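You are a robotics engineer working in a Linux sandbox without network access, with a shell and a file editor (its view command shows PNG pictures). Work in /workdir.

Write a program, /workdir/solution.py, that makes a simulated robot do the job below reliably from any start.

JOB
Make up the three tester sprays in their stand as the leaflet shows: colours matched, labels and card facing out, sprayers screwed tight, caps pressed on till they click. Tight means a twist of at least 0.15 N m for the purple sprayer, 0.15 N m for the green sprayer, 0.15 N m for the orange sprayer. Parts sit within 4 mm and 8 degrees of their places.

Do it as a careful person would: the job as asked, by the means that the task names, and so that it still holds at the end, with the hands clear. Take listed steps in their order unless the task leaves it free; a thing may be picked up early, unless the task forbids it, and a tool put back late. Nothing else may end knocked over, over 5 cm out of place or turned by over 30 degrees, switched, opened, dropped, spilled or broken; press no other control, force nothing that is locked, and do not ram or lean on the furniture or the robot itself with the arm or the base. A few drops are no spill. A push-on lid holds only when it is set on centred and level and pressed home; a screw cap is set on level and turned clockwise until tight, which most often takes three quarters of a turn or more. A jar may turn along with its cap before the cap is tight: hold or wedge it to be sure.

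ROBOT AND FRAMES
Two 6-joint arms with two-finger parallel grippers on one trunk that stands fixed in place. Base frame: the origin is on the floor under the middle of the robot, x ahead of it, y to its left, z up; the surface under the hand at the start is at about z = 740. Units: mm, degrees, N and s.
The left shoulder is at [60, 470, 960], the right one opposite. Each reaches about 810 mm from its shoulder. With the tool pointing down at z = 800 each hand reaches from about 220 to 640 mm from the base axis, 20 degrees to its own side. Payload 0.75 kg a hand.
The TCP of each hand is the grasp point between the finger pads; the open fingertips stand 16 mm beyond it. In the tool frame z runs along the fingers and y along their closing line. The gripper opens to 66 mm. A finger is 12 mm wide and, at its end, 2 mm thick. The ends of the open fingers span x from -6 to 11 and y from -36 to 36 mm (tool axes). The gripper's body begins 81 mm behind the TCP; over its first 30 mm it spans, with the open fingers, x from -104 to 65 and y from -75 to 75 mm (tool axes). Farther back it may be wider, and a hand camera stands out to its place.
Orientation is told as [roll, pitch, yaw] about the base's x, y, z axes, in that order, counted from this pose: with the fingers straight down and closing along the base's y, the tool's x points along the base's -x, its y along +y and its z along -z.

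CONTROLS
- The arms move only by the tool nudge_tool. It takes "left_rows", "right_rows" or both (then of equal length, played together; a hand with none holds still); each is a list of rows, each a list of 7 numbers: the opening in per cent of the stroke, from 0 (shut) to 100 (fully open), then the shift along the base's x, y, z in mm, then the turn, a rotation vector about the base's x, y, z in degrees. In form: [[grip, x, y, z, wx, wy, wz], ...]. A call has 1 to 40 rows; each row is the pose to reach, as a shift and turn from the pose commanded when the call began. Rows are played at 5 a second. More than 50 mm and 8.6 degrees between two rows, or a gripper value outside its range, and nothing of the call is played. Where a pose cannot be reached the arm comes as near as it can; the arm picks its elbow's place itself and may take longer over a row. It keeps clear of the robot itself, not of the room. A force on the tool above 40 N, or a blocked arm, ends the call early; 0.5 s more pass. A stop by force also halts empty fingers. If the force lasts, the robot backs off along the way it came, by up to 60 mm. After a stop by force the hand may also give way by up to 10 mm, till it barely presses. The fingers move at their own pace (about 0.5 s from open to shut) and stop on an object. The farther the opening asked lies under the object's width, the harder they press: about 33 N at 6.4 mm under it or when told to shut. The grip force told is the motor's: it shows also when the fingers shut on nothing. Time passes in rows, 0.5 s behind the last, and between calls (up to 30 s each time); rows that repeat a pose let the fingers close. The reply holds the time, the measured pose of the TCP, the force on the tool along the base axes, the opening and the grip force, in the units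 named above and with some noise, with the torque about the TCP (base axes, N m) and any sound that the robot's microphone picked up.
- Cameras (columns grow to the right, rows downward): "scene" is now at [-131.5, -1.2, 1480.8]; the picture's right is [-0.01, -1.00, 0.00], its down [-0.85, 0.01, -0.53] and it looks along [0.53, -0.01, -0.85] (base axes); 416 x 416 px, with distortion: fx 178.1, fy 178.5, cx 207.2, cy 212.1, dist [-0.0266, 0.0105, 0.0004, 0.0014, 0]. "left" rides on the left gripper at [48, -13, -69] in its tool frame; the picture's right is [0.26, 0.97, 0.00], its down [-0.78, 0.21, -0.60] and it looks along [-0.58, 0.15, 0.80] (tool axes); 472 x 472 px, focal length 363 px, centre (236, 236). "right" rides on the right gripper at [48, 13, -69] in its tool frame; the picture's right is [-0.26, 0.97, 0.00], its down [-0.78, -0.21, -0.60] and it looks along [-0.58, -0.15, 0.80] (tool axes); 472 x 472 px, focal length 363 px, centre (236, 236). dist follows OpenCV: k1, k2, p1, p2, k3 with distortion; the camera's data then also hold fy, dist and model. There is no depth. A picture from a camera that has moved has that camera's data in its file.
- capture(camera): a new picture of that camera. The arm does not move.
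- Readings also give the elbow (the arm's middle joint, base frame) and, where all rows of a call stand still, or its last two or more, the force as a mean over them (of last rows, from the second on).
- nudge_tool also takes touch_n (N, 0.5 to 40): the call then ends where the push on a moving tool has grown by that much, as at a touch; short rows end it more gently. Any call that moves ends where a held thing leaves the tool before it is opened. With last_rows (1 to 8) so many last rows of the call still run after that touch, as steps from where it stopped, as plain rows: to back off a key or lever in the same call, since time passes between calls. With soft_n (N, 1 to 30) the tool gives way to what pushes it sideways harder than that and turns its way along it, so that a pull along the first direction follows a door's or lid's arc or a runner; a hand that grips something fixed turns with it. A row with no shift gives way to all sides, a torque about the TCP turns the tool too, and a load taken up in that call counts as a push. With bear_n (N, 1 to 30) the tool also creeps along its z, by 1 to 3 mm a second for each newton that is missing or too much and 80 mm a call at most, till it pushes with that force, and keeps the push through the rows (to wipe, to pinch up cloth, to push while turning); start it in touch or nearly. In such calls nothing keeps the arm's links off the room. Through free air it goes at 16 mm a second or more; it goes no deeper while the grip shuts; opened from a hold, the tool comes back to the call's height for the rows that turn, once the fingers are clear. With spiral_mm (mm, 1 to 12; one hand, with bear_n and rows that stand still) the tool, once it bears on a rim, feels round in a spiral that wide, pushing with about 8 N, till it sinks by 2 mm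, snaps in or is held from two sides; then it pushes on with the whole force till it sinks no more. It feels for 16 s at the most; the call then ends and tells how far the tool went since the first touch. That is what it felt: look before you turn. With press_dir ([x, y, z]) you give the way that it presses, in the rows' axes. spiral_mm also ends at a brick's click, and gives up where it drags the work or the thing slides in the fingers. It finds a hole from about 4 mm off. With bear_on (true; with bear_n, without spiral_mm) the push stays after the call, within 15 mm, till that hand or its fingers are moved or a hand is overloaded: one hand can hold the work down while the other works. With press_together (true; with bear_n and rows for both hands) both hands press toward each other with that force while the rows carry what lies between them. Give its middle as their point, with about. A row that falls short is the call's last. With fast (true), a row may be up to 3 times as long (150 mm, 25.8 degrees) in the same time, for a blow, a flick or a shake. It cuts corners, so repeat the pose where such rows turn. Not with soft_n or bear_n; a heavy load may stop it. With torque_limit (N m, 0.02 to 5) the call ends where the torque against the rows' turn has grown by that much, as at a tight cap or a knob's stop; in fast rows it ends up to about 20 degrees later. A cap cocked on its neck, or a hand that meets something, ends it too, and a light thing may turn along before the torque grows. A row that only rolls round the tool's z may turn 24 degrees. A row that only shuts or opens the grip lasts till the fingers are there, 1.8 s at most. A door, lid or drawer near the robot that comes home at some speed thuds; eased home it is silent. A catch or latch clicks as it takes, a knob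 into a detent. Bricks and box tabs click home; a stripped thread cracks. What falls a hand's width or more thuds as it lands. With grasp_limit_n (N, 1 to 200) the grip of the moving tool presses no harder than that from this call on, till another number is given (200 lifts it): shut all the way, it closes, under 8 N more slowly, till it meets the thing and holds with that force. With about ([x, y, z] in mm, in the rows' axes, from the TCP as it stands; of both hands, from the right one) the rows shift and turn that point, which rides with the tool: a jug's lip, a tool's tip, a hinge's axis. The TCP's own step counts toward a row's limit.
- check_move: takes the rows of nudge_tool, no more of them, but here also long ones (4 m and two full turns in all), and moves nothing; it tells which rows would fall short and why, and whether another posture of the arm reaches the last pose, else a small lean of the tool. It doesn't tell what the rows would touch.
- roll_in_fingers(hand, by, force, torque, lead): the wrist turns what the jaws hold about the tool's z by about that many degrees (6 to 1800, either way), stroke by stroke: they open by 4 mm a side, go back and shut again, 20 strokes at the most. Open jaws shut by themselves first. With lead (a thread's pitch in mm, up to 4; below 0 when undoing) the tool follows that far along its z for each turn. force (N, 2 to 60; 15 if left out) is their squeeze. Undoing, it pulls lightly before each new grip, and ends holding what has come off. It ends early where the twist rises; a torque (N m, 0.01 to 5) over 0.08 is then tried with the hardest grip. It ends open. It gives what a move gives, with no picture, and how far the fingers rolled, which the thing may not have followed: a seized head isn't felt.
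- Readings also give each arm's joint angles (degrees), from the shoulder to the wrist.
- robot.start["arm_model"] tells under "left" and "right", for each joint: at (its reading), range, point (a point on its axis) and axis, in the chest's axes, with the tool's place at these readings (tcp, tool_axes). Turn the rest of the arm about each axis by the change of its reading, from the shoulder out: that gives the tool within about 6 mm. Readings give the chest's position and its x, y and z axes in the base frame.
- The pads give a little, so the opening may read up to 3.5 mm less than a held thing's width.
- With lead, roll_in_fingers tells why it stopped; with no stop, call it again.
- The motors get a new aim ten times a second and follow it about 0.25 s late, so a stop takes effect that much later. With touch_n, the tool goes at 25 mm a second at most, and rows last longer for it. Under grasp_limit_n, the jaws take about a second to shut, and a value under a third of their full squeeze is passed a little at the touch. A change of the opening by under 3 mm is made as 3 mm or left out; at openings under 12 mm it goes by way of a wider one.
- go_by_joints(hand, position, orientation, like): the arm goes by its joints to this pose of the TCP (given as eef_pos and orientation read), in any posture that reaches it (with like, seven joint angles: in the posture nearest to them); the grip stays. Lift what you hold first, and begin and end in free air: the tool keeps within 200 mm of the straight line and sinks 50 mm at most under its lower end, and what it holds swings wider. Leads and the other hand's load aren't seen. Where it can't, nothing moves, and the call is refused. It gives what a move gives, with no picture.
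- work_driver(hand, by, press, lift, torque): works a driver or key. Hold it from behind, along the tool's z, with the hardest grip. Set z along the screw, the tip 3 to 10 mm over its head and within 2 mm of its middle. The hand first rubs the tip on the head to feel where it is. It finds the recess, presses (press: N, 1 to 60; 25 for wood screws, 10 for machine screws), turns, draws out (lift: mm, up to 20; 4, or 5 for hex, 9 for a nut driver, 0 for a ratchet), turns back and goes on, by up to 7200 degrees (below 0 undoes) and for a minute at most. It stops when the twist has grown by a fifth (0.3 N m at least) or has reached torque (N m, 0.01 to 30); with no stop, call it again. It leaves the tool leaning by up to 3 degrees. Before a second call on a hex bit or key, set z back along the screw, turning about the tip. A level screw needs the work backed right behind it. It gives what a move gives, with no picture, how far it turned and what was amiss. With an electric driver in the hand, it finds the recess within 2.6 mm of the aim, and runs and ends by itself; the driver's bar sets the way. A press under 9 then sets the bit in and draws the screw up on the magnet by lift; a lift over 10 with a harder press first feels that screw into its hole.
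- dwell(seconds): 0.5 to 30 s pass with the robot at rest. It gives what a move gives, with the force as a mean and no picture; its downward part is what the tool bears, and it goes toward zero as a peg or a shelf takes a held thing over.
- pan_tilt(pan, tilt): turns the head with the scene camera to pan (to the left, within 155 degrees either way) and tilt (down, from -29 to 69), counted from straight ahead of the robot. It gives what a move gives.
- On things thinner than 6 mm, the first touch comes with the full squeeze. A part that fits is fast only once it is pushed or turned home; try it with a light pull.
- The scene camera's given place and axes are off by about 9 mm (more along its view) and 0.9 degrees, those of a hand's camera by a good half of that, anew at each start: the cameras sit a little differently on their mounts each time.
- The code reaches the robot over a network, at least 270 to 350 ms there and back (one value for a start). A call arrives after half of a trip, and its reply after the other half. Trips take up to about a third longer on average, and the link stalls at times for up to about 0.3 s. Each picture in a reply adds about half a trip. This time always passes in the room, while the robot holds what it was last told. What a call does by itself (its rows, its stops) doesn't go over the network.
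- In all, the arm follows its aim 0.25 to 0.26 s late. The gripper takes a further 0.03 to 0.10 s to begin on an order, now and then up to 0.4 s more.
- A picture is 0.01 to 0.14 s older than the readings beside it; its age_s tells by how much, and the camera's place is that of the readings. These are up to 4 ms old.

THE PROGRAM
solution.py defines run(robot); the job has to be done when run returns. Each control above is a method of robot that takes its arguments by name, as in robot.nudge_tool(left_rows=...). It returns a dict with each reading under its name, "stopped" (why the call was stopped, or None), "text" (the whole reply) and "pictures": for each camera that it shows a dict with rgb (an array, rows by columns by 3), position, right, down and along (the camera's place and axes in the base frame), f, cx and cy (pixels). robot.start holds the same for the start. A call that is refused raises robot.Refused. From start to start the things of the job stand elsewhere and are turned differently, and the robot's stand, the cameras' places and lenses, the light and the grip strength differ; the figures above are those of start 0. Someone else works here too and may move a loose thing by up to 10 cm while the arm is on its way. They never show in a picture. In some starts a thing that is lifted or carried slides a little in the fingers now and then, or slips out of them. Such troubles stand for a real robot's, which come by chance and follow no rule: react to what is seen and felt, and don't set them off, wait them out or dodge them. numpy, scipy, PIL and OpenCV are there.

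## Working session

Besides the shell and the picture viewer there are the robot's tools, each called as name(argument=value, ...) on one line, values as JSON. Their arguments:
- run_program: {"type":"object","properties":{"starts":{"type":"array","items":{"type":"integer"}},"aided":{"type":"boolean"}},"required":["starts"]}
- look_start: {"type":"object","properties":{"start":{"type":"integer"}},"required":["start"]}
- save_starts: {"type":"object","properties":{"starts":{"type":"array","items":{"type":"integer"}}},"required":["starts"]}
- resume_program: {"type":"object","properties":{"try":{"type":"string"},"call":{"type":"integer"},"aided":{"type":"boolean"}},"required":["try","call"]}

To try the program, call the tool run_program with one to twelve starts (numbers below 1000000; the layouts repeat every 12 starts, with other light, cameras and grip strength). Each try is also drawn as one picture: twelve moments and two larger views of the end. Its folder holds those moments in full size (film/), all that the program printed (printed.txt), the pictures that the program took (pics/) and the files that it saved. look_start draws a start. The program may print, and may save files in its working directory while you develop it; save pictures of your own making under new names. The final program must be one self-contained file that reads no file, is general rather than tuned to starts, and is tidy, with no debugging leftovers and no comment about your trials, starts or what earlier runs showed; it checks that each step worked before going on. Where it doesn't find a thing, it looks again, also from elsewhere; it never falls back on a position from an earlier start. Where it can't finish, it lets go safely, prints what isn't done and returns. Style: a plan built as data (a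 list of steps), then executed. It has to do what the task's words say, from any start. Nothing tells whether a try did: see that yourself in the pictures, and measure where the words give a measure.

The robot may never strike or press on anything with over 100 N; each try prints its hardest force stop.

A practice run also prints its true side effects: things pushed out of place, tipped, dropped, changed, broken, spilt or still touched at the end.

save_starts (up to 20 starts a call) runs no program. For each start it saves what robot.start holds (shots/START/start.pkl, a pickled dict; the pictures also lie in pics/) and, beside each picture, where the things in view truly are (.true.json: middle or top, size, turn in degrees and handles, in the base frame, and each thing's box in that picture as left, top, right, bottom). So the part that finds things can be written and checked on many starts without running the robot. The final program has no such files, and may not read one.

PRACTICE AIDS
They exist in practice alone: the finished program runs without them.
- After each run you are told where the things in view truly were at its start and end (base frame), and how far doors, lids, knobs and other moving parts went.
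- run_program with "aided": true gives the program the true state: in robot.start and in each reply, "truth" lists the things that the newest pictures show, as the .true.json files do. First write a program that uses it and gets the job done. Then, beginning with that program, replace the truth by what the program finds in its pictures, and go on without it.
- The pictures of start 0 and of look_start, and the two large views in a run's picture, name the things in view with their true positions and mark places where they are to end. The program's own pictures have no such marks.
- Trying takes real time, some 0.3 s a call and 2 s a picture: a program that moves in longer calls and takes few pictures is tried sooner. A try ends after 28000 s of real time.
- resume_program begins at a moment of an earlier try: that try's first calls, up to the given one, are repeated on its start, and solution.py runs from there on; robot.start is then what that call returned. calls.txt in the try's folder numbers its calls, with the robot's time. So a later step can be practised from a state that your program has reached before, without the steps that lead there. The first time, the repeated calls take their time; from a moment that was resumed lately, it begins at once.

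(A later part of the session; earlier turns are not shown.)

```bash
cd /workdir && sed 's/\.0,/,/g;s/\.0\]/]/g' runs/013_start24/printed.txt | cut -c1-250 | head -36
```

```text
[357] approach purple sprayer score=0.63 moved=[ 1.9  1.6 -0.7 -0.  -0.2 -0. ] TRUE mine-[-0.9  1.9 -0.7] tilt 0/0.2 yaw -166
[423] tight purple sprayer hand=left lean=40.00 stroke=16 twists=[0.03, 0.02, 0.03, 0.04, 0.07, 0.03, 0.02, 0.02, 0.05, 0.04, 0.05, 0.06, 0.05, 0.07, 0.05, 0.04, 0.03, 0.03, 0.02, 0.01, 0.06, 0.11, 0.34]
[550, 16, 819] y0 t0
[432] approach green sprayer score=0.58 moved=[ 0.9 -2.  -0.2 -0.2  0.1 -0. ] TRUE mine-[-0.8  1.  -0.2] tilt 0/0.3 yaw -179
[487] tight green sprayer hand=right lean=30.00 stroke=21 twists=[0.06, 0.07, 0.07, 0.05, 0.05, 0.02, 0.04, 0.02, 0.06, 0.04, 0.05, 0.06, 0.06, 0.07, 0.05, 0.09, 0.06, 0.06, 0.05, 0.05, 0.05, 0.12, 0.39]
[549, -59, 819] y-12 t0
[495] approach orange sprayer score=0.62 moved=[ 1.5 -0.3 -0.   0.2  0.2 -0. ] TRUE mine-[-1.   1.3 -0. ] tilt 0/0.3 yaw -156
[546] tight orange sprayer hand=right lean=20.00 stroke=26 twists=[0.03, 0.01, 0.02, 0.07, 0.05, 0.1, 0.01, 0.05, 0.03, 0.01, 0.09, 0.06, 0.04, 0.08, 0.09, 0.06, 0.05, 0.08, 0.03, 0.07, 0.06, 0.12, 0.33]
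[551, -136, 819] y15 t0
== tight call 550 t=1057
[550] route purple cap cost=17.59 hand=left lean=130.00 to=[296.2 110.8 752.8]
[556] approach purple cap score=0.72 moved=[ 0.2  1.2  0.5 -0.2 -0.3 -0. ] TRUE mine-[-0.9  2.5  1.2] tilt 0/179.9 yaw -85
[565] measure purple cap k=0 score=0.66 both=0 moved=[-0.5  0.2  0.2  0.2  0.3 -0.2] shift=[0. 0. 0.] gap=25.50 TRUE mine-[-0.5  2.5  1. ] tilt 1/179.0 yaw -85
[568] measure purple cap k=0 score=0.67 both=0 moved=[-0.2 -0.   0.6  0.3 -0.5 -0.3] shift=[0. 0. 0.] gap=25.50 TRUE mine-[-0.5  1.1  0.9] tilt 89/90.4 yaw -19
[572] down  height=-2.00 off=[ 0.1 -0.2  3.3] force=[-1.6  5.9  8.6]
[573] down  height=-2.50 off=[ 0.6 -0.8  3.6] force=[-2.4  2.7  7.9]
[574] measure purple cap k=0 score=0.64 both=0 moved=[-0.8  0.6  3.4 -0.2  5.9  0.3] shift=[0. 0. 0.] gap=25.50 TRUE mine-[-1.9  0.8 -0.9] tilt 90/83.6 yaw -31
[574] seated purple cap miss=[-0.9 -1.4 -2. ] TRUE mine-[-1.9  0.8 -0.9] tilt 90/83.6 yaw -31
[578] put purple cap score=0.84 off=[-0.5  0.2  1.6] lean=0.98 TRUE mine-[-0.6  1.2  1.5] tilt 90/89.3 yaw -31
[578] route purple cap cost=8.95 hand=left lean=60.00 to=[550.1  17.9 849.5] TRUE mine-[-0.6  1.2  1.5] tilt 90/89.3 yaw -31
[583] approach purple cap score=0.80 moved=[-0.1  0.6 -0.7  2.8 -1.7  0.1] TRUE mine-[-0.7  1.8  0.1] tilt 90/92.6 yaw -31
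[591] measure purple cap k=0 score=0.70 both=0 moved=[-1.4  0.2  0.8  0.4 -1.8 -0.7] shift=[0. 0. 0.] gap=25.50 TRUE mine-[-0.4  1.5  0.2] tilt 90/90.8 yaw -31
[597] measure purple cap k=0 score=0.74 both=[0.68, 0.63] moved=[-0.3  0.3  0.3 -0.5 -0.3  0.7] shift=[ 0.3 -0.5 -1.1] gap=25.50 TRUE mine-[ 0.4  1.4 -0.6] tilt 179/0.5 yaw -7
[603] measure purple cap k=0 score=0.72 both=[0.59, 0.63] moved=[ 0.6 -0.8 -1.5  1.2 -1.4 -1.8] shift=[-1.  -0.2 -0.7] gap=25.50 TRUE mine-[-1.1  2.  -0.7] tilt 179/2.6 yaw -7
[608] down  height=16.00 off=[ 0.5 -0.2  4.4] force=[-2.4  2.5  7.1]
[609] down  height=10.00 off=[ 2.9 -2.5 10.9] force=[-2.6  3.3  6.6]
[612] measure purple cap k=0 score=0.66 both=[0.56, 0.61] moved=[-0.5 -0.3 -0.  -0.4 -1.2  0.7] shift=[-0.9 -0.4 -0.2] gap=25.20 TRUE mine-[-1.   3.7  0.4] tilt 177/1.5 yaw -8
[618] measure purple cap k=0 score=0.71 both=[0.61, 0.57] moved=[ 0.4  0.5  0.2 -0.8  2.8  1.3] shift=[-0.8 -0.8 -0.3] gap=25.20 TRUE mine-[-0.8  1.7  0.1] tilt 177/3.2 yaw -7
[623] down  height=16.00 off=[ 0.7 -1.   4.2] force=[-1.1  0.   3.8]
[624] down  height=10.00 off=[ 1.9 -1.9  9.7] force=[-1.4  2.3  7.5]
[627] measure purple cap k=0 score=0.75 both=[0.67, 0.58] moved=[-0.6  0.4 -0.3 -0.2  1.4  0.2] shift=[-0.2 -0.8 -0.4] gap=25.20 TRUE mine-[-0.3  2.1 -0.2] tilt 178/1.4 yaw -8
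[633] measure purple cap k=0 score=0.71 both=[0.62, 0.55] moved=[ 0.3 -0.1 -0.2  0.4  0.4 -0.8] shift=[-0.4 -0.8 -0.6] gap=25.20 TRUE mine-[-1.3  1.9 -0.7] tilt 179/1.5 yaw -9
[638] down  height=16.00 off=[-0.1 -0.2  4.3] force=[-1.6  0.9  4.6]
[639] down  height=10.00 off=[ 2.2 -1.9 10.1] force=[-2.7  1.4  6.5]
[642] measure purple cap k=0 score=0.76 both=[0.68, 0.55] moved=[-0.3  0.5  0.1 -0.7  2.   1.2] shift=[ 0.2 -0.9 -0.5] gap=25.00 TRUE mine-[-0.5  1.7 -1.7] tilt 178/2.5 yaw -9
[648] measure purple cap k=0 score=0.77 both=[0.67, 0.58] moved=[ 0.2 -0.4 -0.5  0.3 -0.3 -0.4] shift=[ 0.3 -0.9 -0.4] gap=25.00 TRUE mine-[-0.9  2.6  0.1] tilt 179/1.1 yaw -9
```

```bash
cd /workdir && wc -l src/*.py dev/*.py && cat mk.sh && cat src/a_kin.py
```

```text
   167 src/a_kin.py
    97 src/b1_shape.py
   123 src/b2_models.py
   228 src/b3_view.py
   186 src/c_calib.py
   287 src/d_find.py
   132 src/e_arm.py
   265 src/f_plan.py
   127 src/g_bench.py
   257 src/h_job.py
    12 dev/a1.py
    42 dev/a2.py
    30 dev/a3.py
    19 dev/a4.py
     7 dev/a5.py
     8 dev/b1.py
    37 dev/b2.py
    35 dev/base.py
    19 dev/cov.py
    25 dev/crop.py
     2 dev/cu.py
    29 dev/e1.py
    34 dev/e2.py
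    37 dev/e3.py
    19 dev/e4.py
    24 dev/e5.py
    12 dev/e6.py
    17 dev/fing.py
    37 dev/fing2.py
    14 dev/fitdim.py
    41 dev/fitdim2.py
    58 dev/fitdim3.py
    28 dev/fr.py
    20 dev/hard.py
    38 dev/kin.py
    53 dev/ld.py
    19 dev/lk.py
    38 dev/optsv.py
    28 dev/ortho.py
    50 dev/rec.py
    73 dev/sfm.py
    36 dev/shapes.py
    17 dev/stiff.py
    17 dev/strokes.py
     2 dev/sv.py
    13 dev/t2.py
    21 dev/t3.py
    25 dev/tfind.py
    35 dev/tplan.py
    27 dev/track.py
    15 dev/tsurvey.py
  2982 total
#!/bin/bash
# mk.sh EXPERIMENT [RUN TAG]: builds solution.py; with RUN TAG embeds that snapshot as BLOB
cd /workdir; cat src/*.py dev/rec.py > solution.py
if [ -n "$2" ]; then python3 - "$2" "$3" >> solution.py <<'P'
import pickle,sys,zlib,base64
D=pickle.load(open(f'runs/{sys.argv[1]}/log.pkl','rb'));S=D['snaps'][sys.argv[2]];print('call',S['call'],file=sys.stderr)
print('TAG=%r'%sys.argv[2]);print('BLOB=%r'%base64.b64encode(zlib.compress(pickle.dumps((S,D['field']<0)))).decode())
P
else echo 'BLOB=TAG=None' >> solution.py; fi
cat dev/$1.py >> solution.py; python3 -c "import ast;ast.parse(open('solution.py').read())"
"""Makes up the three tester sprays in their stand.

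Units are mm and degrees, in the base frame. Poses are 4 x 4 matrices.
"""
import collections
import functools
import itertools

import cv2
import numpy as np
from scipy import ndimage
from scipy.linalg import block_diag
from scipy.spatial import ConvexHull
from scipy.spatial.transform import Rotation

TABLE = 740.0
HANDS = ("left", "right")
COLOURS = ("purple", "green", "orange")
UP = np.array([0.0, 0.0, 1.0])


class Trouble(Exception):
    """A step did not work out."""


# ---------------------------------------------------------------- geometry

def turn_about(axis, angle):
    """Rotation matrices about base axis 0, 1 or 2, one for each angle."""
    angle = np.radians(angle)
    i, j = (axis + 1) % 3, (axis + 2) % 3
    R = np.zeros(np.shape(angle) + (3, 3))
    R[..., axis, axis] = 1
    R[..., i, i] = R[..., j, j] = np.cos(angle)
    R[..., j, i] = np.sin(angle)
    R[..., i, j] = -R[..., j, i]
    return R


def rx(angle):
    return turn_about(0, angle)


def ry(angle):
    return turn_about(1, angle)


def rz(angle):
    return turn_about(2, angle)


def rot(vector):
    return Rotation.from_rotvec(vector, degrees=True).as_matrix()


def rotvec(R):
    return Rotation.from_matrix(R).as_rotvec(degrees=True)


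def pose(p=(0, 0, 0), R=np.eye(3)):
    T = np.zeros(np.broadcast_shapes(np.shape(p)[:-1], np.shape(R)[:-2]) + (4, 4))
    T[..., :3, :3], T[..., :3, 3], T[..., 3, 3] = R, p, 1
    return T


def inv(T):
    return np.linalg.inv(T)


def carry(T, points):
    return np.asarray(points, float) @ np.swapaxes(T[..., :3, :3], -1, -2) + (
        T[..., None, :3, 3] if T.ndim > 2 else T[:3, 3])


def shifted(T, by):
    return pose(by) @ T


def nudged(T, twist):
    """T shifted, and turned about its own origin, along the outer axes."""
    return pose(T[:3, 3] + twist[:3], rot(twist[3:]) @ T[:3, :3])


def offset(T, origin):
    """The twist that nudges origin into T."""
    turn = T[..., :3, :3] @ np.swapaxes(origin[..., :3, :3], -1, -2)
    return np.concatenate([T[..., :3, 3] - origin[..., :3, 3], rotvec(turn)], -1)


def norm(v):
    return np.linalg.norm(v, axis=-1)


def unit(v):
    return np.asarray(v, float) / np.maximum(norm(v), 1e-9)[..., None]


def angle(a, b):
    return np.degrees(np.arccos(np.clip(np.sum(unit(a) * unit(b), -1), -1, 1)))


def heading(v):
    return np.degrees(np.arctan2(v[..., 1], v[..., 0]))


def wrap(a):
    return (a + 180) % 360 - 180


def along(axis):
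    """The least rotation that takes z to this axis."""
    return rz(heading(axis)) @ ry(angle(axis, UP)) @ rz(-heading(axis))


# -------------------------------------------------------------- kinematics

SHOULDER = {"left": np.array([60.0, 470, 960]), "right": np.array([60.0, -470, 960])}
SIDE = {"left": -1, "right": 1}
UPPER_ARM, CRANK, FOREARM, HAND = 305.85, 11.23, 300.0, 199.75
JOINT_LOW = np.array([-150.0, -90, 21, -165, 10, -170])
JOINT_HIGH = np.array([150.0, 67, 165, 165, 121, 170])
MOUNT = {h: pose([47.82, 12.75 * s, -69.65], rz(14.83 * s) @ ry(-36.62) @ rz(90)) for h, s in SIDE.items()}


def links(hand, q):
    """Elbow, wrist and tool pose at the joint angles q."""
    waist, shoulder, elbow, roll, pitch, spin = np.moveaxis(np.asarray(q, float), -1, 0)
    e = SHOULDER[hand] + (rz(waist) @ ry(shoulder + CRANK))[..., 2] * UPPER_ARM
    forearm = rz(waist) @ ry(shoulder + elbow)
    w = e + forearm[..., 2] * FOREARM
    R = forearm @ rz(roll) @ ry(pitch) @ rz(spin)
    return e, w, pose(w + R[..., 2] * HAND, R)


def forward(hand, q):
    return links(hand, q)[2]


def inverse(hand, T):
    """Joint angles for tool poses; out of reach, the elbow comes out straight."""
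    w = T[..., :3, 3] - T[..., :3, 2] * HAND - SHOULDER[hand]
    d = norm(w)
    u, v = (np.degrees(np.arccos(np.clip((a * a + d * d - b * b) / (2 * a * d), -1, 1)))
            for a, b in ((UPPER_ARM, FOREARM), (FOREARM, UPPER_ARM)))
    waist, shoulder, elbow = heading(w), angle(w, UP) - u - CRANK, u + v + CRANK
    M = np.swapaxes(rz(waist) @ ry(shoulder + elbow), -1, -2) @ T[..., :3, :3]
    spin = np.degrees(np.arctan2(M[..., 2, 1], -M[..., 2, 0]))
    return np.stack([waist, shoulder, elbow, heading(M[..., 2]), angle(M[..., 2], UP), spin], -1)


def leeway(q):
    """Degrees left to the nearest joint limit."""
    return np.minimum(q - JOINT_LOW, JOINT_HIGH - q).min(-1)


def jacobian(hand, q, rider=np.eye(4)):
    """The twist of a frame that rides on the tool, for one degree of each joint."""
    return offset(forward(hand, q + 0.01 * np.eye(6)) @ rider, forward(hand, q) @ rider).T / 0.01


def aim_camera(hand, eye, target, spin):
    """The tool pose whose camera looks from eye at target."""
    ahead = unit(np.subtract(target, eye))
    out = rz(heading(np.subtract(eye, SHOULDER[hand])) + spin)[:, 0]
    down = unit(out - ahead * (out @ ahead))
    return pose(eye, np.transpose([np.cross(down, ahead), down, ahead])) @ inv(MOUNT[hand])
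```

```bash
cd /workdir && cat src/b1_shape.py src/b2_models.py
```

```text
# ------------------------------------------------------------------ shapes

GREY, RED = 3, 4    # picture channels after those of the three colours


class Shape:
    """Convex solids, and the edges that a picture shows of them."""
    FACES = 20

    def __init__(self):
        self.planes = np.zeros((0, self.FACES, 4))
        self.blocks = np.zeros((0, 7))    # middle, half sizes, radius of the upright corners
        self.edges = np.zeros((0, 7))     # point, direction, channel
        self.limbs = []                   # x, y, radius, lower z, upper z, channel

    def solid(self, corners, radius=0.0):
        planes = np.unique(ConvexHull(corners).equations.round(4), axis=0)
        self.planes = np.r_[self.planes, [np.resize(planes, (self.FACES, 4))]]
        low, high = np.min(corners, 0), np.max(corners, 0)
        self.blocks = np.r_[self.blocks, [[*(high + low) / 2, *(high - low) / 2, radius]]]

    def line(self, a, b, channel=GREY, pitch=5):
        a, b = np.array(a, float), np.array(b, float)
        n = max(2, round(norm(b - a) / pitch))
        points = a + (b - a) * np.linspace(0.5 / n, 1 - 0.5 / n, n)[:, None]
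        self.edges = np.r_[self.edges, np.c_[points, np.tile([*unit(b - a), channel], (n, 1))]]

    def loop(self, corners, channel=GREY):
        for a, b in zip(corners, np.roll(corners, 1, axis=0)):
            self.line(a, b, channel)

    def frame(self, xs, ys, z):
        self.loop([(xs[0], ys[0], z), (xs[1], ys[0], z), (xs[1], ys[1], z), (xs[0], ys[1], z)])

    def patch(self, x, ys, zs, channel):
        self.loop([(x, ys[0], zs[0]), (x, ys[1], zs[0]), (x, ys[1], zs[1]), (x, ys[0], zs[1])], channel)

    def ring(self, radius, z, channel=GREY, at=(0, 0), n=28):
        R = rz(np.arange(n) * 360 / n)
        self.edges = np.r_[self.edges, np.c_[R[..., 0] * radius + [*at, z], R[..., 1], np.full(n, channel)]]

    def box(self, xs, ys, zs, top=True, sides=True):
        self.solid(list(itertools.product(xs, ys, zs)))
        if top:
            self.frame(xs, ys, zs[1])
        for corner in itertools.product(xs, ys) if sides else ():
            self.line((*corner, zs[0]), (*corner, zs[1]))

    def cylinder(self, radius, zs, channel=GREY, rims=(0, 1)):
        around = rz(np.arange(16) * 22.5)[..., 0] * radius
        self.solid(np.concatenate([around + z * UP for z in zs]), radius)
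        self.limbs.append((0, 0, radius, *zs, channel))
        for k in rims:
            self.ring(radius, zs[k], channel)

    def outline(self, eye):
        """The edges with the limbs of the round sides, as seen from eye."""
        edges = [self.edges]
        for x, y, radius, low, high, channel in self.limbs:
            to_eye = eye - [x, y, 0]
            swing = np.degrees(np.arccos(min(1, radius / max(norm(to_eye[:2]), 1e-6))))
            n = max(3, round((high - low) / 3))
            for side in (-swing, swing):
                edge = np.tile([*(rz(heading(to_eye) + side)[:, 0] * radius + [x, y, 0]), 0, 0, 1, channel], (n, 1))
                edge[:, 2] = np.linspace(low, high, n + 2)[1:-1]
                edges.append(edge)
        return np.concatenate(edges)

    def hides(self, points, eye, grow=-0.25):
        """Which of the points the solids hide from eye."""
        ray, middles = eye - points, self.blocks[:, :3]
        share = np.clip(np.einsum("nsi,ni->ns", middles - points[:, None], ray) / norm(ray)[:, None] ** 2, 0, 1)
        passing = norm(points[:, None] + share[..., None] * ray[:, None] - middles)
        n, s = np.nonzero(passing < norm(self.blocks[:, 3:6]) + max(grow, 0))
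        planes = self.planes[s]
        start = np.einsum("kfi,ki->kf", planes[..., :3], points[n]) + planes[..., 3] - grow
        slope = np.einsum("kfi,ki->kf", planes[..., :3], ray[n]) + 1e-9
        enter = np.where(slope < 0, -start / slope, 0).max(1, initial=0)
        leave = np.where(slope > 0, -start / slope, 1).min(1, initial=1)
        hidden = np.zeros(len(points), bool)
        hidden[n[enter < leave]] = True
        return hidden

    def distance(self, points):
        """How far the points are from the solids; below zero inside."""
        nearest = np.full(len(points), np.inf)
        for block in self.blocks:
            x, y, z = (abs(points - block[:3]) - block[3:6] + [block[6], block[6], 0]).T
            flat = np.hypot(np.maximum(x, 0), np.maximum(y, 0)) + np.minimum(np.maximum(x, y), 0) - block[6]
            apart = np.hypot(np.maximum(flat, 0), np.maximum(z, 0)) + np.minimum(np.maximum(flat, z), 0)
            nearest = np.minimum(nearest, apart)
        return nearest

    def bounds(self):
        return (self.blocks[:, :3] - self.blocks[:, 3:6]).min(0), (self.blocks[:, :3] + self.blocks[:, 3:6]).max(0)


def finger_shape(side):
    """A finger in the tool frame, with its inner tip at y = 0."""
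    shape, mirror = Shape(), np.array([1, side, 1])
    shape.solid(mirror * [(-1.2, 0, 15.4), (8.6, 0, 15.4), (-1.2, 2, 15.4), (8.6, 2, 15.4), (-24.6, 6.5, -50),
                          (21.8, 6.5, -50), (-24.6, 30.6, -50), (21.8, 30.6, -50)])
    shape.solid(mirror * np.array(list(itertools.product((-30, 28), (6, 31), (-75, -41)))))
    for a, b in (((0, 0, 15.4), (7.4, 0, 15.4)), ((-1.2, 0, 15.4), (-13.86, 3.5, -20)),
                 ((8.56, 2, 15.4), (15.72, 17.47, -20))):
        shape.line(mirror * a, mirror * b, pitch=2)
    return shape


def palm_shape():
    shape = Shape()
    for extent in (((-26, 19), (-80, 80), (-105, -77)), ((-115, -20), (-25, 25), (-134, -80)),
                   ((28, 70), (-29, 29), (-100, -65)), ((-42, 42), (-55, 55), (-240, -100))):
        shape.box(*extent, False, False)
    return shape


def limb_shape():
    shape = Shape()
    shape.cylinder(42, (-30, 330), rims=())
    return shape


FINGER, PALM, LIMB = {side: finger_shape(side) for side in (-1, 1)}, palm_shape(), limb_shape()
POCKET_YS, POCKET_FLOOR, POCKET_TOP = (75.0, 0.0, -75.0), 6.0, 30.0
SLOT_X, SLOT_FLOOR, SLOT_TOP = 51.2, 83.0, 102.0
NECK_TOP, FLANGE, COLLAR_TOP = 92.0, 36.2, 23.5


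def stand_shape(colours):
    """Its origin is on the table under the middle pocket, and it faces -x."""
    shape = Shape()
    shape.box((-36.2, 61.8), (-115.1, 115.1), (0, 3.6), sides=False)
    for side in (-1, 1):
        shape.box((0, 24), (side * 115, side * 137.1), (0, 3), False, False)
        shape.ring(4.8, 5.4, at=(11.9, side * 127.1), n=12)
    for y, colour in zip(POCKET_YS, colours):
        for wall in ((23.5, 27), (-27, -23.5)):
            shape.box(wall, (y - 27, y + 27), (0, POCKET_TOP), False, False)
            shape.box((-27, 27), np.add(wall, y), (0, POCKET_TOP), False, False)
        for half in (23.5, 27):
            shape.frame((-half, half), (y - half, y + half), POCKET_TOP)
        shape.patch(-27.3, (y - 23.4, y + 23.4), (8.4, 25.8), colour)
    shape.box((45, 57.2), (-59.7, 59.7), (0, 83))
    shape.box((46.3, 56), (-55.5, 55.5), (83, SLOT_TOP))
    shape.frame((48.8, 53.5), (-53, 53), SLOT_TOP)
    return shape


def foot_shape():
    shape = Shape()
    shape.box((-14.4, 14.4), (-58.4, 58.4), (0, 2.8), sides=False)
    shape.box((-4.8, 4.8), (-55.6, 55.6), (2.8, 24))
    return shape


def rack_shape(half_width, height, bore):
    shape = Shape()
    shape.box((-84.8, 84.8), (-half_width, half_width), (0, height))
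    for x in (-60, 0, 60):
        shape.ring(bore, height, at=(x, 0), n=16)
    return shape


def card_shape():
    shape = Shape()
    shape.box((-0.5, 0.5), (-50, 50), (0, 55), False, False)
    shape.patch(-0.6, (-49.9, 49.9), (27.8, 54), RED)
    shape.patch(0.6, (-50, 50), (0, 55), GREY)
    for a, b in itertools.pairwise([(-50, 27), (-50, 0), (50, 0), (50, 27)]):
        shape.line((-0.6, *a), (-0.6, *b))
    return shape


def bottle_shape(colour):
    """Its label faces -x and follows the round corners."""
    shape, flat, corner = Shape(), 12.3, 8.7
    middles = [rz(a) @ [flat, flat, 0] for a in (0, 90, 180, 270)]
    shape.solid([m + rz(90 * k + a)[:, 0] * corner + z * UP
                 for k, m in enumerate(middles) for a in (0, 30, 60, 90) for z in (0, 70)], corner)
    shape.limbs += [(*m[:2], corner, 6, 64, GREY) for m in middles]
    shape.cylinder(11.3, (76, NECK_TOP), rims=(1,))
    shape.ring(8.5, NECK_TOP)
    if colour is not None:
        bend = [(-19.9, 17.1), (-21.3, 13), (-21.3, -13), (-19.9, -17.1)]
        shape.loop([(*xy, 26.3) for xy in bend] + [(*xy, 63.6) for xy in bend[::-1]], colour)
    return shape


def cartridge_shape(colour):
    shape = Shape()
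    shape.cylinder(7.15, (0, FLANGE), colour, rims=(0,))
    shape.cylinder(10.6, (FLANGE, 44), colour)
    return shape


def sprayer_shape(colour):
    """Its origin is in the collar's open end."""
    shape = Shape()
    shape.cylinder(15.4, (0, COLLAR_TOP), colour)
    shape.cylinder(9.65, (COLLAR_TOP, 30), rims=(1,))
    shape.cylinder(7, (30, 43.4), rims=(1,))
    shape.cylinder(1.8, (-57, 0), rims=())
    return shape


def cap_shape(colour):
    """Its origin is in the open end."""
    shape = Shape()
    shape.cylinder(12.75, (0, 25), colour)
    return shape


SHAPES = {("foot", None): foot_shape(), ("low rack", None): rack_shape(18, 22, 8.3), ("card", None): card_shape(),
          ("high rack", None): rack_shape(22, 60, 4), ("stand", None): stand_shape((0, 1, 2)),
          ("bottle", None): bottle_shape(None)}
SHAPES.update({(kind, colour): make(colour) for colour in range(3) for kind, make in (
    ("bottle", bottle_shape), ("cartridge", cartridge_shape), ("sprayer", sprayer_shape), ("cap", cap_shape))})
```

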